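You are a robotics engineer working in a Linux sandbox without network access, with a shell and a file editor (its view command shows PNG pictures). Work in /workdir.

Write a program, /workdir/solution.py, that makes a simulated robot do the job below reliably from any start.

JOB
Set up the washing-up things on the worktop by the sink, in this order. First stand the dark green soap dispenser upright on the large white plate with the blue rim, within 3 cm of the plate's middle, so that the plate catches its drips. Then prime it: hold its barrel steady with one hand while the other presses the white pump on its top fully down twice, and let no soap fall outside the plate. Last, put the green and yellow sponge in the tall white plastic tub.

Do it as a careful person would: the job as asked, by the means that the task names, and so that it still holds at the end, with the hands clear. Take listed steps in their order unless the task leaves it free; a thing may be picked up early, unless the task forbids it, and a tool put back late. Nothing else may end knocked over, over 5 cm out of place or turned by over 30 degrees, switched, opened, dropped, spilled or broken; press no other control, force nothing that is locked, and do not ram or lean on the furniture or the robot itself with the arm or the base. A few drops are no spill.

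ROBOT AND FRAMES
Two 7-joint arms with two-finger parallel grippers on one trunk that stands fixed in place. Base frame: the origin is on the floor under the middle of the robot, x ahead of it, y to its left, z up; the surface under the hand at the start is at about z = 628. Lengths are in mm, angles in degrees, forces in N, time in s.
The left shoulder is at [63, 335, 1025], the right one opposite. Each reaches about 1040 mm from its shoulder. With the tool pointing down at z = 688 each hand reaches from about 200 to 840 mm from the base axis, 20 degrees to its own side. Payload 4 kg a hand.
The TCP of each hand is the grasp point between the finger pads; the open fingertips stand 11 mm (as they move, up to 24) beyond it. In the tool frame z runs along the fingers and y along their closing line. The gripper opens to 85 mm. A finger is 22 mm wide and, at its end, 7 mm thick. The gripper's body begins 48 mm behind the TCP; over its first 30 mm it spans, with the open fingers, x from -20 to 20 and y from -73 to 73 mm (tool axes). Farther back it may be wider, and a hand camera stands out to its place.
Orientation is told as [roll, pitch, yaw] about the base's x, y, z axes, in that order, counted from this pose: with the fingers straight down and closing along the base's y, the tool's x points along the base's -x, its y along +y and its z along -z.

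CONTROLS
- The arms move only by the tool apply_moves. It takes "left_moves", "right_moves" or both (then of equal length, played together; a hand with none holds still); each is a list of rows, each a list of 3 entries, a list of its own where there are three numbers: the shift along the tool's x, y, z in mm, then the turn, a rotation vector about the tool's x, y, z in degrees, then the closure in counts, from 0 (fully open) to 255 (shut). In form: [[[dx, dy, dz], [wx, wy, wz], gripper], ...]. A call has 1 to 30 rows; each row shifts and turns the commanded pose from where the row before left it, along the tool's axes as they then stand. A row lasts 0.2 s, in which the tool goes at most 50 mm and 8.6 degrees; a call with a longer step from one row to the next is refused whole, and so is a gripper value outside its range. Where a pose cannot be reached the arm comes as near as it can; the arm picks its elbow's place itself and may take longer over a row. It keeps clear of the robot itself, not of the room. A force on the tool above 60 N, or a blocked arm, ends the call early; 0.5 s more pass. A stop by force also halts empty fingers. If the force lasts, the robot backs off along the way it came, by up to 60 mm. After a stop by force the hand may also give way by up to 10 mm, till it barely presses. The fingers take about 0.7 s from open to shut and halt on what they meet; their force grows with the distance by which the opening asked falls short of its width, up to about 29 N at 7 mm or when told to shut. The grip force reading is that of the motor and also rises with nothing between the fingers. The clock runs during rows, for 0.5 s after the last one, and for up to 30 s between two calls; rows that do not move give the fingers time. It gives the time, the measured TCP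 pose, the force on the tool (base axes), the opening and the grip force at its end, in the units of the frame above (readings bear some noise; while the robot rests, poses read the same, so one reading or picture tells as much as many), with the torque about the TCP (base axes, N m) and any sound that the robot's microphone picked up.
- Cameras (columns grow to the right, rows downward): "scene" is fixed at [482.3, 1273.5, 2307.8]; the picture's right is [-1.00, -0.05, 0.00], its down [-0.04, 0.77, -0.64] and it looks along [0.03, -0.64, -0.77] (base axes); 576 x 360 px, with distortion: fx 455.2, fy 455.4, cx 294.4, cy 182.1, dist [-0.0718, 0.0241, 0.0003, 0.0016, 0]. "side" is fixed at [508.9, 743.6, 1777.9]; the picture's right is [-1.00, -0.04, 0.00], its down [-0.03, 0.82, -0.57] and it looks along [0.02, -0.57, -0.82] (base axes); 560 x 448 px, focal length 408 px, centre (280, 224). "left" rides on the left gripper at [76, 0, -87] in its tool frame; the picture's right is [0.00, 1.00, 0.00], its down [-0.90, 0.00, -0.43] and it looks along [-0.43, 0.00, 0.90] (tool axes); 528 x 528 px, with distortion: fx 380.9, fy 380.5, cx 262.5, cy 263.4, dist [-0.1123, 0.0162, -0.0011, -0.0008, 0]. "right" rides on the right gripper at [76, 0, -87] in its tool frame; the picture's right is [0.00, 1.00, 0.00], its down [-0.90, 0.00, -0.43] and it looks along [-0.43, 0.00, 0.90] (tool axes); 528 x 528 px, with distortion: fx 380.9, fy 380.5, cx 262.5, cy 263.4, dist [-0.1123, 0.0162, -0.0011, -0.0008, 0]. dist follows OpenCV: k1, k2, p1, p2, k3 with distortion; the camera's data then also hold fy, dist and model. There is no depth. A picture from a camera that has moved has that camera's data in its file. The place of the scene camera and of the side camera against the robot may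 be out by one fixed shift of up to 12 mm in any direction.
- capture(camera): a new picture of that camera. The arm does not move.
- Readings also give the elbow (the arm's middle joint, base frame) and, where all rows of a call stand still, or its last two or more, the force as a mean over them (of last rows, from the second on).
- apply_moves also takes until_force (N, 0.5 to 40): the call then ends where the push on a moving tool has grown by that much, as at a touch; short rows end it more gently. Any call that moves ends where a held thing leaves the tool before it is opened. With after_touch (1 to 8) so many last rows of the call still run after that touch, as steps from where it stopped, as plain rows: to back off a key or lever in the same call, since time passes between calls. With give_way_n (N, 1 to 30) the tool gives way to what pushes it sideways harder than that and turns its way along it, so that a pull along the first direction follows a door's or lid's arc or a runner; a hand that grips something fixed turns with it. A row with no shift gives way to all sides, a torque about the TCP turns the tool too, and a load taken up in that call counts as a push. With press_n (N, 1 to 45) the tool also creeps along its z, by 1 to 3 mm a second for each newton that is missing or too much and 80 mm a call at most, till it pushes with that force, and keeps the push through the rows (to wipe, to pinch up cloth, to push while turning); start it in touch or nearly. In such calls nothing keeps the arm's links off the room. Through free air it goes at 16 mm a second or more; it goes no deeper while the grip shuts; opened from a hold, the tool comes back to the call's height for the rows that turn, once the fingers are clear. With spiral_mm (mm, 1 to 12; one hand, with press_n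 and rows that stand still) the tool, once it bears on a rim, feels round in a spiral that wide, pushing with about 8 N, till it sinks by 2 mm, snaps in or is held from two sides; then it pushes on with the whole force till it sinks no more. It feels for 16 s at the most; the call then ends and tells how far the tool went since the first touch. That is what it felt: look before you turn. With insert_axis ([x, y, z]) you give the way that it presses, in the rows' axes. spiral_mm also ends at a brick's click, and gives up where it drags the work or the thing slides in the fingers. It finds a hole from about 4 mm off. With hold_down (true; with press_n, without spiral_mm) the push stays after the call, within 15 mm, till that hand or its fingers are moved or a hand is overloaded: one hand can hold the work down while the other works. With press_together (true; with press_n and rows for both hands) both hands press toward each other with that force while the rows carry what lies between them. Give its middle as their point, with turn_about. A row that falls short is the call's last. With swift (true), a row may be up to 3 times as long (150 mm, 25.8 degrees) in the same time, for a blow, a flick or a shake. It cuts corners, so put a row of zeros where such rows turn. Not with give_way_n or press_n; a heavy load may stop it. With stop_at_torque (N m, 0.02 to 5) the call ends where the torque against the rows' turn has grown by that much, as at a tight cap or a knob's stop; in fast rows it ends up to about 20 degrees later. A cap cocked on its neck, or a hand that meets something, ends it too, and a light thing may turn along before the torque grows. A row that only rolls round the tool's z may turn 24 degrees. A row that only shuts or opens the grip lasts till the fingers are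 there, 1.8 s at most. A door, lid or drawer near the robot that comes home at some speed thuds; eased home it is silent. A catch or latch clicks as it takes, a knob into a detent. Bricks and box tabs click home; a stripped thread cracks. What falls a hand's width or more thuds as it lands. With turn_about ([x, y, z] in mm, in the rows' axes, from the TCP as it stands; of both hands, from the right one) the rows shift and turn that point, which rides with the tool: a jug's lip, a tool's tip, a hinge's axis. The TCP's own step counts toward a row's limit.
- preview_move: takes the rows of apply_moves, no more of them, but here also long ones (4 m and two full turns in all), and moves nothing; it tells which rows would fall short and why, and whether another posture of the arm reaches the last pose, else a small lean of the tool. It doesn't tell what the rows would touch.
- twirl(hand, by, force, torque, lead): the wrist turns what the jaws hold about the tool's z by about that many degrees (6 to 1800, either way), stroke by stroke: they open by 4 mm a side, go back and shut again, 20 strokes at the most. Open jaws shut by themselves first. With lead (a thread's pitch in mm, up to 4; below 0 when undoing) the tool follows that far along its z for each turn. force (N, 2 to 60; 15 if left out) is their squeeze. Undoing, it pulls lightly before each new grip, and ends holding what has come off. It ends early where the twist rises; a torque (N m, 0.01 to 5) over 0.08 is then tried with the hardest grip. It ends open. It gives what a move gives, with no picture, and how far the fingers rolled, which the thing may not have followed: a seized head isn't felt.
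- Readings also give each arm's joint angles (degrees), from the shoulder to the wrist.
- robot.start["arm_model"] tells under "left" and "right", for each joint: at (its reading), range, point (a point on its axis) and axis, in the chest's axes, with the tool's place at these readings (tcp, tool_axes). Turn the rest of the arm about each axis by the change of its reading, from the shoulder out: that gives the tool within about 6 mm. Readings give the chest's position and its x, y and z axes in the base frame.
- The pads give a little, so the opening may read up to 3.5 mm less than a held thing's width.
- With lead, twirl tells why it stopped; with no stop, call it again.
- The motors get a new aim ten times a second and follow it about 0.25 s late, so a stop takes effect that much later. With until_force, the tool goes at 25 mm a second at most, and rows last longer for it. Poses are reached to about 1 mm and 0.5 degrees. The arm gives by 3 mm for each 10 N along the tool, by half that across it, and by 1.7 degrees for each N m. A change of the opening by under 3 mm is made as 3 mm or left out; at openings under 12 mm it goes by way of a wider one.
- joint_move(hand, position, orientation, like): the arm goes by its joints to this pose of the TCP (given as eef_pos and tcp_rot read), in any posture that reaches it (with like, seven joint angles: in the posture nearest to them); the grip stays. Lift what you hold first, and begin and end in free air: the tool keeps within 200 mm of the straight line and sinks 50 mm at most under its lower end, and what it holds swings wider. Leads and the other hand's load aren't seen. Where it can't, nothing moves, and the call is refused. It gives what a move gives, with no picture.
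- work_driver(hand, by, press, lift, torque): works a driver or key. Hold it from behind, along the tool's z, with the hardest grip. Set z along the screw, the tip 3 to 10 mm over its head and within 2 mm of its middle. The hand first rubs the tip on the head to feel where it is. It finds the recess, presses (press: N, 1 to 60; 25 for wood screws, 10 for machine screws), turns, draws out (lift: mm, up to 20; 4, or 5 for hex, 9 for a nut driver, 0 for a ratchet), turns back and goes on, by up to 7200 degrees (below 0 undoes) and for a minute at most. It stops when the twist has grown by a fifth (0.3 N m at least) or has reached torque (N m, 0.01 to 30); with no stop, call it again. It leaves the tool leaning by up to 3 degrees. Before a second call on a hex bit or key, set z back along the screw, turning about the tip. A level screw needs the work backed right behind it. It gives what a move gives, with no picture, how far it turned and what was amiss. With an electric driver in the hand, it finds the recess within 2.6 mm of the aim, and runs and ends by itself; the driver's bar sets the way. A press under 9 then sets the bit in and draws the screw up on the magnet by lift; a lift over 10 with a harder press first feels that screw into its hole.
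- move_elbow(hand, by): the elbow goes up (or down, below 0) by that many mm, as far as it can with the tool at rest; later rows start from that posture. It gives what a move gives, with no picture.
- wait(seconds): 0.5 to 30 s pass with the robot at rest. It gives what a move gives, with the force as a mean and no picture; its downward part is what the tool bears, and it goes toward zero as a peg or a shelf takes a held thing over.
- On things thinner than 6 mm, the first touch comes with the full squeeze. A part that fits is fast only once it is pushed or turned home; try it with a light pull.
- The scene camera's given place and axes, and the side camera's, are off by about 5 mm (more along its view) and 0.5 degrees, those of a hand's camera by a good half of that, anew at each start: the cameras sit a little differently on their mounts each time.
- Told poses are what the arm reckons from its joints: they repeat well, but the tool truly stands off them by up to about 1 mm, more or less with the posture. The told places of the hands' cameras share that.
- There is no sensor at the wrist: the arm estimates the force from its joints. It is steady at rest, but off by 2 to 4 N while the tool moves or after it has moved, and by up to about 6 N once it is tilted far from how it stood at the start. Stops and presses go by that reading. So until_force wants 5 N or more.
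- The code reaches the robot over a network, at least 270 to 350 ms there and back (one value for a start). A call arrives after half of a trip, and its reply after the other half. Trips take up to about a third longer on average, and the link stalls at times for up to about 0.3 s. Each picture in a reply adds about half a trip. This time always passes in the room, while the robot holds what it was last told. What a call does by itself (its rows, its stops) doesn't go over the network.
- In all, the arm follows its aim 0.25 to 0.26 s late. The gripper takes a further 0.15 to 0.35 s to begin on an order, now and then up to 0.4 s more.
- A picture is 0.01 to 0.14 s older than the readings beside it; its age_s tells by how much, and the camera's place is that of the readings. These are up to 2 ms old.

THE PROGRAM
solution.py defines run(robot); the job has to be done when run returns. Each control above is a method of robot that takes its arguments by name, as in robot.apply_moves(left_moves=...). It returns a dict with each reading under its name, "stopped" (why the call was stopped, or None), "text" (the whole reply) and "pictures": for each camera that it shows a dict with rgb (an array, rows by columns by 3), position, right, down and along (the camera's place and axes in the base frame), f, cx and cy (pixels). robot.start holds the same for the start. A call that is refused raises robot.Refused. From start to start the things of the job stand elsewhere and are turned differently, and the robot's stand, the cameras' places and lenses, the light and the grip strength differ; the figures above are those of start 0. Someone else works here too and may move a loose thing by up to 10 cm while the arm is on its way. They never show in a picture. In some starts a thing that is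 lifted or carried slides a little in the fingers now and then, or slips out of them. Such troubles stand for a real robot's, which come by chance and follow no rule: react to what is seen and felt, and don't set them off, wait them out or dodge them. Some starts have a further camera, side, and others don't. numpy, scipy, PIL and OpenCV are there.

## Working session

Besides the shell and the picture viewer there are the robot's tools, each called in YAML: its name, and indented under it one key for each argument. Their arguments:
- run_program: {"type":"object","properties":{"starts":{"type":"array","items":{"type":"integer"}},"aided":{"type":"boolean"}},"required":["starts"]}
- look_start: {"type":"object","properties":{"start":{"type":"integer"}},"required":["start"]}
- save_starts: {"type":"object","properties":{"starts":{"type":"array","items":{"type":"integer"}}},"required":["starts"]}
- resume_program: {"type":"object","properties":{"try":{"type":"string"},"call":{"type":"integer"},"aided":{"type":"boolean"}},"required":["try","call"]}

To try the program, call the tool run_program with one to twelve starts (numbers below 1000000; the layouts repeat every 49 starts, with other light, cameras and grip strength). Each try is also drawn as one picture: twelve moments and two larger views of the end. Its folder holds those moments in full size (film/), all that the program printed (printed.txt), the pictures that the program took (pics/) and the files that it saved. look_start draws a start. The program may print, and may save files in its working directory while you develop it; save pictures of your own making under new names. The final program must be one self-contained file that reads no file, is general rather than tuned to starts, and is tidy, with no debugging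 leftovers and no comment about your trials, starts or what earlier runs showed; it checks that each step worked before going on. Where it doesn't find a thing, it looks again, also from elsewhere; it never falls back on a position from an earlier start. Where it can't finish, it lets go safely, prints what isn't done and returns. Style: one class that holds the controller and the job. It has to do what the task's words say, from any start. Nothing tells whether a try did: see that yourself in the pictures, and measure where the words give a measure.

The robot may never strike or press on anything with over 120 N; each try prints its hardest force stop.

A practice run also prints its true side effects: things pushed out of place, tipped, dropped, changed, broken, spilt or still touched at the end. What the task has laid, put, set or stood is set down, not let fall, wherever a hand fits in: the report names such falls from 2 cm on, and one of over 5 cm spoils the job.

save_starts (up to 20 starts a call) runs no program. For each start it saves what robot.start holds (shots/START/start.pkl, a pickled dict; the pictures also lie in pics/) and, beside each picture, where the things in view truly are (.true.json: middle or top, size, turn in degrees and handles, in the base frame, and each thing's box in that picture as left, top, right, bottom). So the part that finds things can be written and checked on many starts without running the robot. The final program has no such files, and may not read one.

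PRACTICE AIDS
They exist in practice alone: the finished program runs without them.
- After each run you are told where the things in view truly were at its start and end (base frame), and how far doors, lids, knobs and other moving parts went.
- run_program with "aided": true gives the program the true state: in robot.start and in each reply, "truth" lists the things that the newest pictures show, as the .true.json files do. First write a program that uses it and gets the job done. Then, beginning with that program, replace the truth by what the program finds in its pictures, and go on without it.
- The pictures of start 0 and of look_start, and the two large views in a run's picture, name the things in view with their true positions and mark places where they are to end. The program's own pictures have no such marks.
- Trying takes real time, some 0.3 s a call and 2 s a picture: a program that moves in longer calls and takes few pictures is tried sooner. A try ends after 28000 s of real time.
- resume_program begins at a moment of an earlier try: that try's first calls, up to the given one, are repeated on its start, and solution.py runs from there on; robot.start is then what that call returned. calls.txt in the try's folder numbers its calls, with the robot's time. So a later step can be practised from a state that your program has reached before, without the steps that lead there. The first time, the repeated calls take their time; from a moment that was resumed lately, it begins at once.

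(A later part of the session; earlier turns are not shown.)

```bash
cd /workdir; cat src/50_job.py
```

```text
    # ------------------------------------------------------------------ looking around

    def survey(self):
        """Finds the worktop's corner and everything that stands on the worktop."""
        views = [self.view(hand, self.robot.start["pictures"][hand]) for hand in HANDS if self.state is self.robot.start]
        for y in (130, -30, 290):
            self.go_to("left", np.array([[430.0, y, WORKTOP + 380, 0, 28]]), 0)
            views.append(self.look("left"))
            if self.find_corner(views):
                break
        else:
            raise Setback("the worktop's edges were not found")
        ahead, rise = self.choices((0, -30, 30, 60), (0, 20, 40))
        for hand, pose in LOOKOUTS:
            poses = np.tile(np.add(pose, (*self.corner, WORKTOP, 0, 0)), (len(rise), 1))
            self.go_to(hand, self.shifted(poses, ahead, 0, rise), np.abs(ahead) + rise)
            views.append(self.look(hand))
        self.find_corner(views)
        missing = [name for name in ("plate", "dispenser", "tub", "sponge", "glass", "bowl") if not self.find(name, views)]
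        for view in self.search() if missing else ():
            views.append(view)
            missing = [name for name in missing if not self.find(name, views)]
            if not missing:
                break
        self.find_clutter(views)

    def look_at(self, hand, point, slant=15.0, distance=330.0):
        """A view of a point, from about this far and this far off the vertical."""
        heading = np.degrees(np.arctan2(*(point - self.arms[hand]["point"][1])[1::-1]))
        turn, tilt, farther = self.choices(range(-90, 91, 15), (0, 12, -12, 25), (0, -40, 40, 90))
        poses = np.stack([*np.broadcast_arrays(*point, heading + turn), slant + tilt + 15], -1)
        axes, (ahead, down) = self.axes(poses), (np.sin(np.radians(slant + tilt)), np.cos(np.radians(slant + tilt)))
        poses = self.shifted(poses, -(distance + farther) * ahead, 0, (distance + farther) * down)
        poses[:, :3] -= axes @ CAMERA
        self.go_to(hand, poses, 0.4 * np.abs(turn) + 2 * np.abs(tilt) + 0.4 * np.abs(farther))
        return self.look(hand)

    def search(self):
        """Views of the worktop and the sink's ledge from further places, one by one."""
        for hand, spot, slant in SEARCH:
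            try:
                if hand not in self.held:
                    yield self.look_at(hand, np.add((*spot, 50), (*self.corner, WORKTOP)), slant, 380)
            except Setback:
                continue

    def locate(self, name, hand, **how):
        """Finds a thing afresh: where it was last seen, and failing that anywhere by the sink."""
        if name in self.things:
            point = self.things[name]["place"] + (0, 0, 60 * (name in ("dispenser", "tub")))
            if self.find(name, [self.look_at(hand, point, **how)]):
                return
        views = []
        for view in self.search():
            views.append(view)
            if self.find(name, views):
                return
        raise Setback(f"the {name} was not found")

    def still_there(self, name, hand, within=12):
        """Measures a thing's place again from where a hand is and tells whether it is about where it was."""
        before = self.things[name]
        return self.find(name, [self.look(hand)]) and np.linalg.norm(self.things[name]["place"] - before["place"]) < within

    # ------------------------------------------------------------------ holding

    def take_hold(self, hand, name, asked, expected):
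        """Closes the fingers on a thing and checks by their opening and force that they have it."""
        self.set_gap(hand, asked)
        (place, axes), thing = self.tool(hand), self.things[name]
        self.held[hand] = {"name": name, "gap": expected, "rest": self.pose(hand), "slip": np.zeros(3),
                           "offset": (thing["place"] - place) @ axes, "turn": axes.T @ thing["axes"]}
        if abs(self.gap(hand) - expected) > (9 if name == "sponge" else 5) or not self.holds(hand):
            del self.held[hand]
            raise Setback(f"the {hand} hand missed the {name}")

    def holds(self, hand):
        return self.gap(hand) > self.held[hand]["gap"] - 12 and self.state[f"{hand}_grip_force"] > 1.5

    def in_hand(self, hand, slip):
        """Where a held thing is, after a slip along the tool's x and z and about its y."""
        hold, (place, axes) = self.held[hand], self.tool(hand)
        turn = axes @ Rotation.from_euler("y", slip[2], degrees=True).as_matrix()
        return {"place": place + axes @ (slip[0], 0, slip[1]) + turn @ hold["offset"], "axes": turn @ hold["turn"]}

    def check_hold(self, hand):
        """Makes sure that a hand still has what it took, and sees how that has slid. Tells whether it sits well."""
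        hold, down = self.held[hand], -self.tool(hand)[1][2, [0, 2]]
        if not self.holds(hand):
            raise Setback(f"the {hold['name']} has slipped out of the {hand} hand")
        score, slip = self.fit([self.look(hand)], lambda *slip: self.parts(hold["name"], self.in_hand(hand, slip))[:5],
                               [hold["slip"] + (*down * drop, 0) for drop in range(0, 36, 5)], (4, 4, 5))
        hold["checked"] = self.gap(hand)
        if score > 0.5:
            hold["slip"], self.things[hold["name"]] = slip, self.in_hand(hand, slip)
        return np.linalg.norm(hold["slip"][:2]) < SLIDE_ROOM and self.gap(hand) > hold["gap"] - 2.5

    def hang(self, hand):
        """How far a held thing reaches down below the TCP."""
        name = self.held[hand]["name"]
        return self.pose(hand)[2] - min(points[:, 2].min() for points, _ in self.parts(name, self.things[name]))

    def let_go(self, hand, gap=OPEN):
        self.held.pop(hand, None)
        self.set_gap(hand, gap)

    def set_down(self, hand, floor):
        """Lowers a held thing till its underside is at this height, or till it is twice felt to stand."""
        goal, height = self.pose(hand), np.inf
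        goal[2] = floor + self.hang(hand)
        while self.slide(hand, goal, pace=2.5, until_force=6) and self.pose(hand)[2] < height - 1:
            height = self.pose(hand)[2]

    def put_down(self, hand):
        """Sets down what a hand holds: on the spot if it is nearly down already, else where it was taken from or,
        for the upright dispenser, on a free place nearer by.
        """
        if hand not in self.held or not self.holds(hand):
            return
        hold, pose = self.held[hand], self.pose(hand)
        goal = self.shifted(hold["rest"], up=14 + np.linalg.norm(hold["slip"][:2]))
        away = np.linalg.norm((goal - pose)[:2])
        if away > 10 and (pose[2] - self.hang(hand) > WORKTOP + PLATE_HEIGHT - 7 or np.min(pose[:2] - self.corner) < 35):
            if hold["name"] == "dispenser" and not self.fallen():
                way = self.standing_place(hand, "dispenser", pose, 0, OPEN)[2]
                if way is not None and np.linalg.norm((way[0] - pose)[:2]) < away + 100:
                    goal = way[0]
            self.carry(hand, goal)
        self.set_down(hand, WORKTOP - (6 if hold["name"] == "dispenser" else 1))

    def grip_from_above(self, hand, name, way, posture, width, asked):
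        """Takes a hand to the start of a way down, aims it afresh, closes it on a thing and lifts that a little."""
        self.travel(hand, posture)
        before = self.things[name]
        if not self.still_there(name, hand):
            raise Setback(f"the {name} is no longer where it was")
        way = way[:2] + (*(self.things[name]["place"] - before["place"]), 0, 0)
        self.set_gap(hand, min(width + 20, OPEN))
        self.slide(hand, way[0] + 0.2 * (way[1] - way[0]), way[1], pace=10)
        self.take_hold(hand, name, asked, asked or width)
        self.slide(hand, self.shifted(self.pose(hand), up=25), pace=8)
        self.check_hold(hand)

    def standing_place(self, hand, name, grip, tip, gap, after=None):
        """The best way to set a lying thing on its end, once the hand at this grip has leant by tip."""
        place = self.things[name]["place"]
        ahead, aside, turn = self.choices(*[np.arange(-200, 201, 40)] * 2, np.arange(-180, 181, 20))
        poses = np.stack(np.broadcast_arrays(place[0] + ahead, place[1] + aside, WORKTOP + SPONGE[0] / 2 * (name == "sponge"),
                                             grip[3] + turn, grip[4] + tip), -1)
        room = self.obstacles(hand, [name, "worktop", "bags"])
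        columns = np.stack(np.broadcast_arrays(*poses.T[:2, :, None], WORKTOP + np.array([20, 80, 140, 200]), 38), -1)
        free, inward = self.clearance(columns, room), (poses[:, :2] - self.corner).min(1)
        cost = 0.25 * np.hypot(ahead, aside) + 0.2 * np.abs(turn) + 2 * np.maximum(42 - free, 0) + 2 * np.maximum(90 - inward, 0)
        cost += 5 * self.overreach("right", poses) * (name == "dispenser")
        cost[(free < 7) | (inward < 50) | (poses[:, 1] - self.corner[1] > WORK_AREA[1][1] - 50)] = np.inf
        poses[:, :3] -= self.axes(poses) @ ((place - grip[:3]) @ self.axes(grip))
        corners = np.stack([self.shifted(poses, up=25), poses, self.shifted(poses, -60 * np.sign(grip[4] + tip), 0, 20)], 1)
        return self.choose(hand, corners, self.hand_balls(gap), room, cost, 20, 5, after)

    def stand_up(self, name, grips, width, asked):
        """Stands a lying thing on its end, on a free spot of the worktop.

        Each of the grips on offer is a hand, a stack of poses, their costs and the lean that stands the thing up.
        """
        plans, gap = [], min(width + 20, OPEN)
        for hand, poses, costs, tip in grips:
            corners = np.stack([self.shifted(poses, up=75), poses], 1)
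            room = self.obstacles(hand, [name, "worktop", "bags"])
            cost, posture, way = self.choose(hand, corners, self.hand_balls(gap), room, costs, 10, -3)
            if cost < np.inf:
                cost += self.standing_place(hand, name, way[1], tip, gap, (way[0], posture))[0]
                plans.append((cost, hand, tip, way, posture))
        _, hand, tip, way, posture = self.cheapest(plans, f"no way to stand the {name} up")
        self.grip_from_above(hand, name, way, posture, width, asked)
        way = self.cheapest([self.standing_place(hand, name, self.pose(hand), tip, gap)], f"no place to stand the {name}")[2]
        self.carry(hand, way[0])
        self.check_hold(hand)
        self.set_down(hand, WORKTOP - 2 * (name == "dispenser"))
        self.let_go(hand, gap)
        self.slide(hand, way[2], pace=10)
        self.set_gap(hand, OPEN)

    # ------------------------------------------------------------------ the dispenser

    def nozzle(self):
        return np.degrees(np.arctan2(*self.things["dispenser"]["axes"][1::-1, 0]))

    def barrel_grip(self, foot, grip, room, cost_of, after=None):
        """The best way for the right hand in from the side to a barrel: cost, first posture and poses.

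        cost_of rates the hand's heading and how far it stops short of the barrel's axis.
        """
        heading, short = self.choices(np.arange(-90, 121, 3), (0, 3, 6, 9, 14, 19, 24))
        poses = self.shifted(np.stack(np.broadcast_arrays(*foot[:2], foot[2] + grip[1], heading, grip[0]), -1), -short)
        corners = np.stack([self.shifted(poses, -STAND_OFF), poses, self.shifted(poses, up=12)], 1)
        return self.choose("right", corners, self.hand_balls(OPEN), room, cost_of(heading, short) + grip[2], 12, -2, after)

    @staticmethod
    def shallow(short):
        """The cost of gripping short of the barrel's axis, from where it is easily squeezed out of the fingers."""
        return np.where(short < 10, 8 * short ** 2, np.inf)

    def pump_room(self, *without):
        """The right hand's obstacles, with only the pump left of the dispenser."""
        room = self.obstacles("right", ["dispenser", "bags", *without])
        room["posts"] += self.posts_of("dispenser")[2:]
        return room

    def grip_over_plate(self, grip, after=None):
        """The best side grip at the plate's middle."""
        return self.barrel_grip(self.ground(*self.things["plate"]["place"][:2]), grip,
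                                self.obstacles("right", ["dispenser", "bags", "arm"]),
                                lambda heading, short: 0.2 * np.abs(heading - 40) + short ** 2, after)

    def grip_barrel(self, way, posture):
        """Takes the right hand to the start of a way in, aims it afresh and shuts it on the barrel."""
        self.travel("right", posture)
        before = self.things["dispenser"]
        if not self.still_there("dispenser", "right", 20):
            raise Setback("the dispenser is no longer where it was")
        across = self.level(way[0, 3] + 90)
        shift = across * ((self.things["dispenser"]["place"] - before["place"]) @ across)
        self.things["dispenser"] = {**before, "place": before["place"] + shift}
        way = way[:2] + (*shift, 0, 0)
        self.slide("right", self.shifted(way[0], 10), way[1], pace=10)
        self.take_hold("right", "dispenser", 0, 73.5)

    def watch_plate(self):
        """Looks down on the plate with the left hand and notes whether the dispenser stands in its middle."""
        for _ in range(2):
            before = self.things.get("plate")
            self.locate("plate", "left", slant=0, distance=440)
            if before and np.linalg.norm(self.things["plate"]["place"] - before["place"]) < 20:
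                break
        found = self.find_on_plate(self.last_view["left"])
        if found:
            self.things["dispenser"] = found
        self.on_plate = bool(found) and np.linalg.norm((found["place"] - self.things["plate"]["place"])[:2]) < 27
        return self.on_plate

    def check_plate(self):
        if not self.watch_plate():
            raise Setback("the dispenser does not stand in the plate's middle")

    def lift_dispenser(self):
        """Lifts the dispenser, drawing it out from under the lip of the window sill if need be."""
        rest = self.pose("right")
        rest[0] -= max(self.things["dispenser"]["place"][0] + BARREL[1][0] + 6 - self.corner[0] - SILL, 0)
        self.held["right"]["rest"] = rest
        self.slide("right", self.shifted(rest, up=4), self.shifted(rest, up=16), pace=4)

    def lower_onto_plate(self, grip):
        """Brings the held dispenser to the plate's middle, unless it slides or the plate moves meanwhile. Tells which.

        The arm cannot hover at the end of its reach, so to a far plate it comes down the plate's slope.
        """
        if not self.check_hold("right") and np.linalg.norm(self.pose("right")[:2] - self.things["plate"]["place"][:2]) > 210:
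            raise Setback("the dispenser has slid in the fingers and needs a new grip")
        plan = self.grip_over_plate((grip[0], self.hang("right"), 0))
        rest = self.cheapest([plan], "the plate is out of the right hand's reach")[2][1]
        back, hover = self.overreach("right", rest), PLATE_HEIGHT - PLATE_FLOOR + 22
< truncated lines 263-266 >
...True) or not self.still_there("plate", "left"):
            return False
        self.check_hold("right")
        if back:
            slid = WORKTOP + PLATE_FLOOR + self.hang("right") - rest[2]
            self.slide("right", *self.shifted(ramp[1:], up=slid), pace=5)
        self.set_down("right", WORKTOP + PLATE_FLOOR - 5)
        if not self.still_there("plate", "left"):
            self.slide("right", *ramp[::-1], pace=5)
            return False
        return True

    def fallen(self):
        return "dispenser" in self.things and self.things["dispenser"]["axes"][2, 2] < 0.7

    def right_dispenser(self):
        """Stands the fallen dispenser up again, with whichever hand can."""
        self.on_plate = False
        self.locate("dispenser", "left")
        if not self.fallen():
            return
        self.park("left")
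        foot, axis = self.things["dispenser"]["place"], self.things["dispenser"]["axes"][:, 2]
        along, pitch = np.degrees(np.arctan2(*axis[1::-1])), np.degrees(np.arcsin(axis[2]))
        grips, (height, short) = [], self.choices((54, 62, 70, 78), (0, 5))
        for hand, (lean, tip) in itertools.product(HANDS, FALLEN_GRIPS):
            heading = self.wrap(along + 90 - tip)
            poses = np.stack(np.broadcast_arrays(*(foot + np.outer(height, axis)).T, heading, lean + np.sign(tip) * pitch), -1)
            poses[:, :3] -= self.axes(poses)[..., 2] * (short[:, None] + max(abs(lean) - 20, 0) / 4)
            grips.append((hand, poses, 2 * (height - 54) + abs(lean + 20) + self.shallow(short), tip - np.sign(tip) * pitch))
        self.stand_up("dispenser", grips, 73.5, 0)

    def stand_dispenser(self):
        """Carries the dispenser to the middle of the plate and sets it down."""
        if self.watch_plate():
            return
        if self.fetched or "dispenser" not in self.things:
            self.locate("dispenser", "right", slant=52, distance=320)
            if self.fallen():
                raise Setback("the dispenser has fallen over")
            self.watch_plate()
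        self.fetched = True
        plans = []
        for grip in BARREL_GRIPS:
            cost, posture, way = self.barrel_grip(self.things["dispenser"]["place"], grip, self.pump_room(),
                                                  lambda heading, short: 0.3 * np.abs(heading - 15) + self.shallow(short))
            if cost < np.inf:
                plans.append((cost + self.grip_over_plate(grip, (way[0], posture))[0], grip, way, posture))
        _, grip, way, posture = self.cheapest(plans, "no way to take the dispenser to the plate")
        self.grip_barrel(way, posture)
        self.lift_dispenser()
        if not any(self.lower_onto_plate(grip) for _ in range(10)):
            raise Setback("the dispenser could not be lowered onto the plate")
        self.let_go("right")
        self.slide("right", self.shifted(self.pose("right"), -STAND_OFF, 0, 2), pace=12)
        self.check_plate()

    def turn_dispenser(self, wanted):
        """Takes the dispenser by its head with the left hand and turns its nozzle toward a heading."""
        head, owed = self.things["dispenser"]["place"] + (0, 0, HEAD[1][1]), self.wrap(wanted - self.nozzle())
        askew, lean, turn = self.choices(np.add.outer((0, 180), (-24, 0, 24)).ravel(), (0, 15, 30),
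                                         np.add.outer((0, -360 * np.sign(owed)), np.arange(-90, 91, 15)).ravel() + owed)
        poses = np.stack(np.broadcast_arrays(*head, self.wrap(self.nozzle() + askew), lean), -1)
        poses[:, :3] -= self.axes(poses)[..., 2] * 14 + (0, 0, 5)
        corners = np.stack([self.shifted(poses, up=45), poses, self.shifted(poses, up=6, turn=turn),
                            self.shifted(poses, up=45, turn=turn)], 1)
        left = np.abs(self.wrap(owed - turn))
        cost = np.where((left < abs(owed) - 10) & (np.abs(turn) < 200), 1.5 * np.maximum(left - 15, 0), np.inf)
        cost += 0.2 * np.abs(turn) + 0.5 * lean + 0.4 * np.abs(self.wrap(2 * askew))
        plan = self.choose("left", corners, self.hand_balls(55), self.obstacles("left", ["dispenser", "bags"]), cost, 15, 4)
        _, posture, way = self.cheapest([plan], "no way to turn the dispenser")
        self.travel("left", posture)
        self.set_gap("left", 55)
        self.slide("left", way[1], pace=8)
        self.take_hold("left", "dispenser", 0, 28.5)
        self.slide("left", self.shifted(way[1], up=7), pace=2)
        self.slide("left", way[2])
        self.slide("left", self.shifted(way[2], up=-6.5), pace=2)
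        self.let_go("left", 55)
        self.slide("left", way[3], pace=10)
        self.set_gap("left", OPEN)

    def hold_barrel(self):
        """Grips the barrel with the right hand so that the nozzle points away from that hand."""
        def misfit(heading):
            return np.maximum(np.abs(self.wrap(heading - self.nozzle())) - 45, 0)

        def cost_of(heading, short):
            return 0.2 * np.abs(heading - 40) + np.minimum(2 * misfit(heading), 60) + self.shallow(short)

        for _ in range(5):
            foot, room = self.things["dispenser"]["place"], self.pump_room("arm")
            plans = [self.barrel_grip(foot, grip, room, cost_of) for grip in BARREL_GRIPS[:3]]
            _, posture, way = self.cheapest(plans, "no way to hold the barrel")
            if misfit(way[1, 3]) <= 15:
                self.grip_barrel(way, posture)
                return
            self.turn_dispenser(way[1, 3])
            self.check_plate()
        raise Setback("the nozzle could not be turned away from the holding hand")

    def press_pump(self):
        """One stroke of the pump from 15 mm over it: down in steps till it yields no more, and up again."""
        top, rest = self.tool("left")[0][2] - 15, self.state["left_wrist_force"][2]
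        sunk, travel, bottomed = 15 + STROKE - 4, 0.0, False
        self.nudge("left", -sunk, 2.5)
        while not bottomed and sunk < 70 and self.state["left_wrist_force"][2] - rest < 50:
            self.nudge("left", -3, 3)
            sunk, before, travel = sunk + 3, travel, top - self.tool("left")[0][2]
            bottomed = travel > STROKE - 3 and travel - before < 0.4
        self.nudge("left", sunk, 5)
        self.call("wait", seconds=1.5)
        if travel < STROKE - 3 or travel > STROKE + 6:
            raise Setback("the pump did not go down to its stop")
        self.strokes += 1

    def prime(self):
        """Holds the barrel with the right hand and presses the pump with the left one's shut fingers."""
        if self.setbacks:
            self.check_plate()
        self.hold_barrel()
        self.set_gap("left", 0)
        heading, lean = self.choices(np.arange(-180, 180, 15), (0, 10, 20, 30))
        head = self.things["dispenser"]["place"] + (0, 0, HEAD[1][1])
        poses = np.stack(np.broadcast_arrays(*head, heading, lean), -1)
        axes = self.axes(poses)
        poses[:, :3] += 8 * (lean > 0)[:, None] * axes[..., 0] - self.fingertip(0) * axes[..., 2]
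        room = self.obstacles("left", ["dispenser", "bags"])
        room["balls"] = room["balls"][np.linalg.norm(room["balls"][:, :2] - head[:2], axis=1) > 66]
        corners = np.stack([self.shifted(poses, up=45), self.shifted(poses, up=-STROKE - 8)], 1)
        plan = self.choose("left", corners, self.hand_balls(0), room, 1.5 * lean + 0.1 * np.abs(heading), 20, 3)
        _, posture, way = self.cheapest([plan], "no way to reach the pump")
        self.travel("left", posture)
        self.slide("left", self.shifted(way[0], up=-30), pace=8)
        while self.strokes < 2:
            if not self.holds("right"):
                raise Setback("the right hand has lost the barrel")
            self.press_pump()
        self.call("wait", seconds=2)
        self.slide("left", way[0], pace=10)
        self.let_go("right")
        self.slide("right", self.shifted(self.pose("right"), -STAND_OFF), pace=12)
        self.set_gap("left", OPEN)
        self.check_plate()

    # ------------------------------------------------------------------ the sponge

    def stand_sponge(self):
        """Stands the lying sponge on its end, so that it can be taken by its thin side."""
        sponge, grips = self.things["sponge"], []
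        width = SPONGE[1 + (abs(sponge["axes"][2, 1]) > 0.5)]
        along = np.degrees(np.arctan2(*sponge["axes"][1::-1, 0]))
        for heading, (lean, tip) in itertools.product(self.wrap(along + np.array([0, 180])), SPONGE_GRIPS):
            tips = np.stack(np.broadcast_arrays(*sponge["place"] - (0, 0, 5), heading, np.full(3, lean)), -1)
            poses = self.shifted(tips, np.sign(tip) * np.array([10, 0, 20]), 0, 10 * abs(np.sin(np.radians(lean))) - 6)
            poses[:, :3] -= self.axes(poses)[..., 2] * self.fingertip(width - SQUEEZE)
            grips.append(("left", poses, np.array([0, 20, 20]), tip))
        self.stand_up("sponge", grips, width, width - SQUEEZE)

    def tub_entry(self, grip, after=None):
        """The best way down into the tub for the upright sponge, taken at this grip."""
        tub, lean, reach = self.things["tub"]["place"], grip[4], grip[2] - WORKTOP
        now = self.pose("left")[3] if after is None else after[0][3]
        turn, tilt, short, ahead = self.choices(np.arange(-240, 241, 15), (0, 15, 30), (3, 7, 11, 16, 22), (0, 5, 10))
        corners = []
        for height, share in ((TUB[1][1] + 14, 1), (TUB[1][1] - 50, 0.45), (TUB_FLOOR + short, 0)):
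            angle = np.radians(tilt * share * np.sign(lean + 1))
            foot = np.stack(np.broadcast_arrays(*tub[:2], tub[2] + height, now + turn, lean + np.degrees(angle)), -1)
            corners.append(self.shifted(foot, ahead * np.sign(lean) + (14 - reach) * np.sin(angle), 0,
                                        reach * np.cos(angle) + 30 * np.abs(np.sin(angle))))
        top = self.placed(np.array([(-22, 0, 14, 10), (22, 0, 14, 10.0)]), np.zeros(3), self.axes(np.array([0, 0, 0, 0, lean])).T)
        return self.choose("left", np.stack(corners, 1), np.concatenate([self.hand_balls(SPONGE[2] + 3), top]),
                           self.obstacles("left", ["sponge", "bags"]), tilt + 0.25 * short ** 2 + ahead + 0.15 * np.abs(turn), 4, 1.5, after)

    def tub_has_stayed(self):
        """Whether the tub is still where it was. If the sponge's hand sees too little of it, the other one looks."""
        before = self.things["tub"]
        if not self.find("tub", [self.look("left")]):
            self.locate("tub", "right", slant=50, distance=420)
        if np.linalg.norm(self.things["tub"]["place"] - before["place"]) > 8:
            return False
        self.things["tub"] = before
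        return True

    def put_sponge_in_tub(self):
        """Takes the standing sponge by its thin side and lowers it to the tub's floor."""
        sponge, room, plans = self.things["sponge"], self.obstacles("left", ["sponge", "bags"]), []
        across = np.degrees(np.arctan2(*sponge["axes"][1::-1, 1]))
        for heading, lean in itertools.product(self.wrap(across + np.array([0, 180])), (0, 12, 22, 32, -12, -22, -32)):
            pose = np.array([*sponge["place"][:2], WORKTOP + SPONGE[0] + 5, heading, lean])
            corners = np.array([[self.shifted(pose, up=70), pose]])
            cost, posture, way = self.choose("left", corners, self.hand_balls(SPONGE[2] + 20), room, 0.5 * abs(lean), 15, 3)
            if cost < np.inf:
                plans.append((cost + self.tub_entry(pose, (way[0], posture))[0], way, posture))
        _, grip, posture = self.cheapest(plans, "no way to take the sponge into the tub")
        self.grip_from_above("left", "sponge", grip, posture, SPONGE[2], SPONGE[2] - SQUEEZE)
        grip = self.pose("left")
        grip[2] = WORKTOP + self.hang("left")
        for _ in range(4):
            way = self.cheapest([self.tub_entry(grip)], "no way into the tub")[2]
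            self.carry("left", way[0])
            self.check_hold("left")
            if self.tub_has_stayed():
                break
        else:
            raise Setback("the tub does not stay under the sponge")
        self.slide("left", *way[:2], pace=8)
        self.slide("left", way[2], pace=4, until_force=7)
        self.let_go("left", SPONGE[2] + 3)
        self.slide("left", way[1], way[0], pace=10)
        self.back_off("left")
        self.set_gap("left", OPEN)

    def sponge_in_tub(self):
        """Whether the sponge was last at the tub and the left hand's last view shows it through the tub's mouth."""
        tub = self.things["tub"]["place"]
        mouth = tub + self.turned([(radius, TUB[1][1]) for radius in (12, 26, 37, 46)])
        return ("sponge" in self.things and np.linalg.norm((self.things["sponge"]["place"] - tub)[:2]) < TUB[1][0]
                and np.mean(self.sample(self.last_view["left"], "sponge", mouth) > 0.3) > 0.04)

    def stow_sponge(self):
        """Stands the sponge up and puts it in the tub, looking afresh before each step."""
        self.park("right")
        for _ in range(6):
            self.locate("tub", "left", slant=25, distance=380)
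            if not self.sponge_in_tub():
                self.locate("sponge", "left")
            if self.sponge_in_tub():
                self.stowed = True
                return
            if abs(self.things["sponge"]["axes"][2, 0]) > 0.9:
                self.put_sponge_in_tub()
            else:
                self.stand_sponge()
        raise Setback("the sponge did not get into the tub")

    # ------------------------------------------------------------------ the job

    def recover(self):
        """Sets down what the hands still hold and draws them back into free air."""
        for action, hand in itertools.product((self.put_down, self.let_go, self.back_off, self.park), HANDS):
            try:
                action(hand)
            except Setback as setback:
                print(f"Setback while clearing the hands: {setback}.")

    def run(self):
        while self.setbacks < MOST_SETBACKS:
            try:
                if self.clutter is None:
                    self.survey()
                if self.fallen():
                    self.right_dispenser()
                if not self.on_plate:
                    self.stand_dispenser()
                if self.strokes < 2:
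                    self.prime()
                if not self.stowed:
                    self.stow_sponge()
                self.check_plate()
                print("Done.")
                return
            except Setback as setback:
                print(f"Setback: {setback}.")
                self.setbacks += 1
                self.recover()
        steps = (("the dispenser is not on the plate", self.on_plate), ("the dispenser is not primed", self.strokes == 2),
                 ("the sponge is not in the tub", self.stowed))
        print("Not finished:", "; ".join(words for words, done in steps if not done) or "the last check failed")
```

```bash
cd /workdir; sed -n 250,280p src/50_job.py; cat src/30_move.py
```

```text
        self.held["right"]["rest"] = rest
        self.slide("right", self.shifted(rest, up=4), self.shifted(rest, up=16), pace=4)

    def lower_onto_plate(self, grip):
        """Brings the held dispenser to the plate's middle, unless it slides or the plate moves meanwhile. Tells which.

        The arm cannot hover at the end of its reach, so to a far plate it comes down the plate's slope.
        """
        if not self.check_hold("right") and np.linalg.norm(self.pose("right")[:2] - self.things["plate"]["place"][:2]) > 210:
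            raise Setback("the dispenser has slid in the fingers and needs a new grip")
        plan = self.grip_over_plate((grip[0], self.hang("right"), 0))
        rest = self.cheapest([plan], "the plate is out of the right hand's reach")[2][1]
        back, hover = self.overreach("right", rest), PLATE_HEIGHT - PLATE_FLOOR + 22
        ramp = [self.shifted(rest, -back, 0, hover)]
        if back:
            ramp += [self.shifted(rest, -back, 0, min(10 + back / 3, hover)), self.shifted(rest, up=7)]
        if not self.carry("right", ramp[0], heed=True) or not self.still_there("plate", "left"):
            return False
        self.check_hold("right")
        if back:
            slid = WORKTOP + PLATE_FLOOR + self.hang("right") - rest[2]
            self.slide("right", *self.shifted(ramp[1:], up=slid), pace=5)
        self.set_down("right", WORKTOP + PLATE_FLOOR - 5)
        if not self.still_there("plate", "left"):
            self.slide("right", *ramp[::-1], pace=5)
            return False
        return True

    def fallen(self):
        return "dispenser" in self.things and self.things["dispenser"]["axes"][2, 2] < 0.7

    # ------------------------------------------------------------------ planning and moving

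    def choose(self, hand, corners, shape, room, cost, wanted, least, after=None):
        """The best of candidate paths (a stack of lists of poses) for a hand whose shape is given as balls.

        Gives its cost, the posture to begin it in and its poses. The cost is infinite if the arm can follow
        no path that has the least clearance. The paths that suit the hand best are tried first.
        """
        paths = self.spread(corners, 4)
        shoulder, wrist = self.arms[hand]["point"][[1, 5]]
        span = np.linalg.norm(paths[..., :3] - 309.5 * self.axes(paths)[..., 2] - shoulder, axis=-1)
        cost = cost + 0.5 * np.maximum(span.max(-1) - 690, 0)
        near = (span.max(-1) < np.linalg.norm(wrist - shoulder) - 2) & (span.min(-1) > 255) & (cost < np.inf)
        corners, paths, cost = corners[near], paths[near], cost[near]
        best = np.inf, None, None
        if near.any():
            balls = self.placed(shape, paths[..., :3], self.axes(paths))
            clear = self.clearance(balls, room).min(-1)
            cost = cost + 10 * np.maximum(wanted - clear, 0) ** 1.3 + 4 * self.bag_push(balls).max(-1)
            order = [index for index in np.argsort(cost) if clear[index] >= least][:400]
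            for batch in (order[first:first + 50] for first in range(0, len(order), 50)):
                if cost[batch[0]] + 30 < best[0]:
                    postures, strain = self.strain(hand, corners[batch], room, after)
                    best = min(best, *zip(cost[batch] + strain, postures, corners[batch]), key=lambda plan: plan[0])
        return best

    def strain(self, hand, corners, room, after):
        """For each path, the best posture to begin it in and how awkward that is for the arm.

        A hand that holds something has to get there in one sweep from where it is, or from after: a pose and a posture.
        """
        after = (self.pose(hand), self.joints(hand)) if hand in self.held else after
        swivel, flipped = np.zeros((2, 1)) if after else self.choices((-25, 0, 25, 50), (0, 1))
        first = np.repeat(corners[:, :1], len(swivel), 1)
        if after:
            lead = self.spread(np.stack(np.broadcast_arrays(after[0], first), -2), 16)
            begin = self.follow(hand, np.tile(after[1], (len(first), 1, 1)), lead)[0][..., -1, :]
        else:
            begin = self.posture(hand, first, swivel, flipped > 0)
        steps = max(4, int(np.abs(np.diff(corners[..., 3:], axis=1)).max(initial=0) / 12))
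        postures, faults = self.follow(hand, begin, self.spread(corners, steps)[:, None])
        clear = self.clearance(self.arm_balls(hand, postures), room).min(-1)
        strain = (2 * np.maximum(20 - self.slack(hand, postures).min(-1), 0) + 0.1 * np.abs(swivel) + 15 * flipped
                  + 0.1 * np.abs(postures[..., 0, [2, 4]]).sum(-1) + 2 * np.maximum(40 - clear, 0)
                  + 0.5 * np.abs(np.diff(postures, axis=-2)).max((-1, -2), initial=0))
        strain[(faults.max(-1) > 0) | (clear < 8)] = np.inf
        return postures[np.arange(len(corners)), strain.argmin(1), 0], strain.min(1)

    @staticmethod
    def cheapest(plans, complaint):
        """The best of plans that each begin with their cost."""
        best = min(plans, key=lambda plan: plan[0], default=(np.inf,))
        if best[0] == np.inf:
            raise Setback(complaint)
        return best

    def route(self, start, goal, scatter, judge):
        """The cheapest way found from start to goal, straight or by two corners.

        judge takes a stack of densely sampled ways and gives their costs and their faults.
        """
        straight = self.spread(np.array([start, goal]), 3)
        cost, fault = judge(self.spread(straight[None], 9))
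        best, lowest, faulty = straight[[0, -1]], cost[0] + 200 * fault[0], fault[0]
        if lowest < 5:
            return best
        for attempt in range(4):
            middle, width = straight[1:3], np.array([scatter, scatter]) * (1 + attempt / 2)
            for _ in range(9):
                ways = np.repeat(straight[None], 70, 0)
                ways[:, 1:3] = middle + width * self.random.normal(size=(70, *width.shape))
                cost, fault = judge(self.spread(ways, 9))
                lengths = np.linalg.norm(np.diff(ways, axis=1) / np.maximum(scatter, 1), axis=-1).sum(1)
                cost = cost + 200 * fault + 5 * lengths - 5 * np.linalg.norm((goal - start) / np.maximum(scatter, 1))
                order = np.argsort(cost)
                if cost[order[0]] < lowest:
                    best, lowest, faulty = ways[order[0]], cost[order[0]], fault[order[0]]
                middle, width = ways[order[:8], 1:3].mean(0), 0.4 * width + 0.6 * ways[order[:8], 1:3].std(0)
            if not faulty:
                return best
        raise Setback("no clear way for the arm")

    @staticmethod
    def crowding(clear, wanted):
        """Cost and fault of ways, from the clearance along them. A way's ends excuse what is next to them."""
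        index = np.arange(clear.shape[-1])
        owed = np.minimum(clear[:, :1] + 3 * index, clear[:, -1:] + 3 * index[::-1]) - 2
        return (0.3 * np.maximum(np.minimum(owed, wanted) - clear, 0).sum(-1),
                np.maximum(np.minimum(owed, 0.3 * wanted) - clear, 0).sum(-1))

    def call(self, control, **arguments):
        """Works one of the robot's controls, keeps track of what the hands hold and tells why it was stopped."""
        try:
            self.state = getattr(self.robot, control)(**arguments)
        except self.robot.Refused as refusal:
            raise Setback(f"{control} was refused: {refusal}") from None
        for hand, hold in self.held.items():
            self.things[hold["name"]] = self.in_hand(hand, hold["slip"])
        return self.state["stopped"]

    def travel(self, hand, goal):
        """Takes an empty hand through free air into a posture."""
        room, start = self.obstacles(hand), self.joints(hand)
        if np.abs(goal - start).max() < 1:
            return

        def judge(ways):
            cost, fault = self.crowding(self.clearance(self.body(hand, ways), room), 45)
            return cost, fault + np.maximum(-self.slack(hand, ways)[:, 1:], 0).sum(-1)

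        way = self.route(start, goal, np.array([15, 15, 15, 15, 20, 20, 25.0]), judge)
        for leg in zip(way, way[1:]):
            for joints in self.spread(np.array(leg), int(np.abs(leg[1] - leg[0]).max() / 70) + 1)[1:]:
                place, axes = self.forward(self.arms[hand], joints)[:2]
                angles = Rotation.from_matrix(axes @ np.diag([-1.0, 1, -1])).as_euler("xyz", degrees=True)
                stopped = self.call("joint_move", hand=hand, position=place.tolist(), orientation=angles.tolist(),
                                    like=joints.tolist())
                if stopped or np.linalg.norm(self.tool(hand)[0] - place) > 8:
                    raise Setback(f"the {hand} arm did not get through ({stopped})")

    def go_to(self, hand, poses, cost):
        """Takes an empty hand to the best of the poses that it can reach with room to spare."""
        plan = self.choose(hand, poses[:, None], self.hand_with_load(hand), self.obstacles(hand), cost, 30, 10)
        self.travel(hand, self.cheapest([plan], f"no free place for the {hand} hand")[1])

    def park(self, hand):
        """Takes an empty hand out of the other one's way."""
        aside, rise = self.choices((0, -60, 60), (0, 50))
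        home = np.array([330, self.arms[hand]["point"][1, 1], WORKTOP + 320, 0, 45])
        self.go_to(hand, self.shifted(np.tile(home, (len(rise), 1)), 0, aside, rise), np.abs(aside) + rise)

    def counts(self, hand):
        return int(np.clip(round(np.interp(self.asked_gap[hand], (0, 24.8, 52, OPEN), (255, 180, 100, 0))), 0, 255))

    def rows(self, hand, path):
        """The rows that take a tool from where it is through poses."""
        (place, axes), rows = self.tool(hand), []
        for pose, turned in zip(path, self.axes(path)):
            turn = Rotation.from_matrix(axes.T @ turned).as_rotvec(degrees=True)
            rows.append([((pose[:3] - place) @ axes).tolist(), turn.tolist(), self.counts(hand)])
            place, axes = pose[:3], turned
        return {f"{hand}_moves": rows}

    def slide(self, hand, *corners, pace=20.0, heed=False, **options):
        """Moves a tool in straight legs, pace mm a row. Tells whether that ended early: at an until_force touch or,
        with heed, because the fingers' opening shows that what they hold has shifted.

        A loaded arm sags, so what is left of the way at its end is asked for once more.
        """
        way = np.array([self.pose(hand), *corners])
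        way[1:, 3] += 360 * np.round((way[0, 3] - way[1, 3]) / 360)
        path = []
        for leg in zip(way, way[1:]):
            change = leg[1] - leg[0]
            steps = int(max(np.linalg.norm(change[:3]) / pace, np.abs(change[3:]).sum() / 4)) + 1
            path.extend(self.spread(np.array(leg), steps)[1:])
        for part in [*np.array_split(path, np.ceil(len(path) / (6 if heed else 15))), way[-1:]]:
            stopped = self.call("apply_moves", **self.rows(hand, part), **options)
            if stopped and "as much as was asked" in stopped:
                return True
            place, axes = self.tool(hand)
            miss = np.linalg.norm(place - part[-1, :3])
            if stopped or miss > 22 or np.trace(axes.T @ self.axes(part[-1])) < 2.99:
                raise Setback(f"the {hand} hand did not get through ({stopped or 'it fell short'})")
            if heed and abs(self.gap(hand) - self.held[hand]["checked"]) > 0.15:
                return True
            if miss < 3 and np.allclose(part[-1], way[-1]):
                break
        return False

    def nudge(self, hand, rise, pace):
        """Moves a tool's aim up or down, whatever holds the tool back."""
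        steps = int(np.ceil(abs(rise) / pace))
        row = [(self.tool(hand)[1][2] * rise / steps).tolist(), [0, 0, 0], self.counts(hand)]
        stopped = self.call("apply_moves", **{f"{hand}_moves": [row] * steps})
        if stopped:
            raise Setback(f"the {hand} hand was stopped ({stopped})")

    def set_gap(self, hand, gap):
        """Drives the fingers to an opening and gives the opening that they stop at."""
        self.asked_gap[hand] = gap
        self.call("apply_moves", **{f"{hand}_moves": [[[0, 0, 0], [0, 0, 0], self.counts(hand)]]})
        return self.gap(hand)

    def rate_ways(self, hand, ways):
        """Along ways that begin where the hand is: clearance from the room and from the bags, and how unworkable each is."""
        room = self.obstacles(hand, without=["bags"])
        postures, faults = self.follow(hand, np.tile(self.joints(hand), (len(ways), 1)), ways)
        balls = np.concatenate([self.placed(self.hand_with_load(hand), ways[..., :3], self.axes(ways)),
                                self.arm_balls(hand, postures)], -2)
        return self.clearance(balls, room), self.clearance(balls, {"posts": self.bags}), faults[:, 1:].sum(-1)

    def overreach(self, hand, pose):
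        """How far poses lie beyond the reach of a loaded arm."""
        return np.maximum(np.linalg.norm(pose[..., :2] - self.arms[hand]["point"][1, :2], axis=-1) - LOADED_REACH, 0)

    def carry(self, hand, goal, heed=False):
        """Takes a held thing to a pose, low and over the worktop rather than the basin. Tells whether it got there."""
        start, basin = self.pose(hand), self.corner + np.array(BASIN)

        def judge(ways):
            clear, spare, faults = self.rate_ways(hand, ways)
            cost, fault = np.add(self.crowding(clear, 22), self.crowding(spare, 30))
            steps = np.linalg.norm(np.diff(ways[..., :3], axis=1), axis=-1)
            exposed = np.all((ways[..., :2] > basin[0]) & (ways[..., :2] < basin[1]), -1) | (ways[..., 0] < self.corner[0] + 30)
            high = np.maximum(ways[..., 2] - max(start[2], goal[2]), 0)
            cost += self.overreach(hand, ways).sum(-1)
            return cost + (steps * (0.06 * exposed + 0.001 * high)[:, 1:]).sum(-1), fault + faults

        return not self.slide(hand, *self.route(start, goal, np.array([70, 70, 25, 20, 4.0]), judge), pace=25, heed=heed)

    def back_off(self, hand):
        """Draws an empty hand straight out of wherever it is."""
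        ahead, aside, up = self.choices((0, -40, -80), (-30, 0, 30), (0, 25, 70, 120))
        start = np.tile(self.pose(hand), (len(up), 1))
        ways = self.spread(np.stack([start, self.shifted(start, ahead, aside, up)], 1), 12)
        clear, spare, faults = self.rate_ways(hand, ways)
        if clear[0, 0] < 20 or spare[0, 0] < 8:
            cost = 10 * np.maximum(clear[:, 0] - clear.min(1), 0) + 100 * faults
            cost -= np.minimum(clear[:, -1], 30) + np.minimum(spare[:, -1], 8)
            self.slide(hand, ways[np.argmin(cost + 0.05 * np.abs(aside) + 0.02 * (up - ahead)), -1], pace=12)
```

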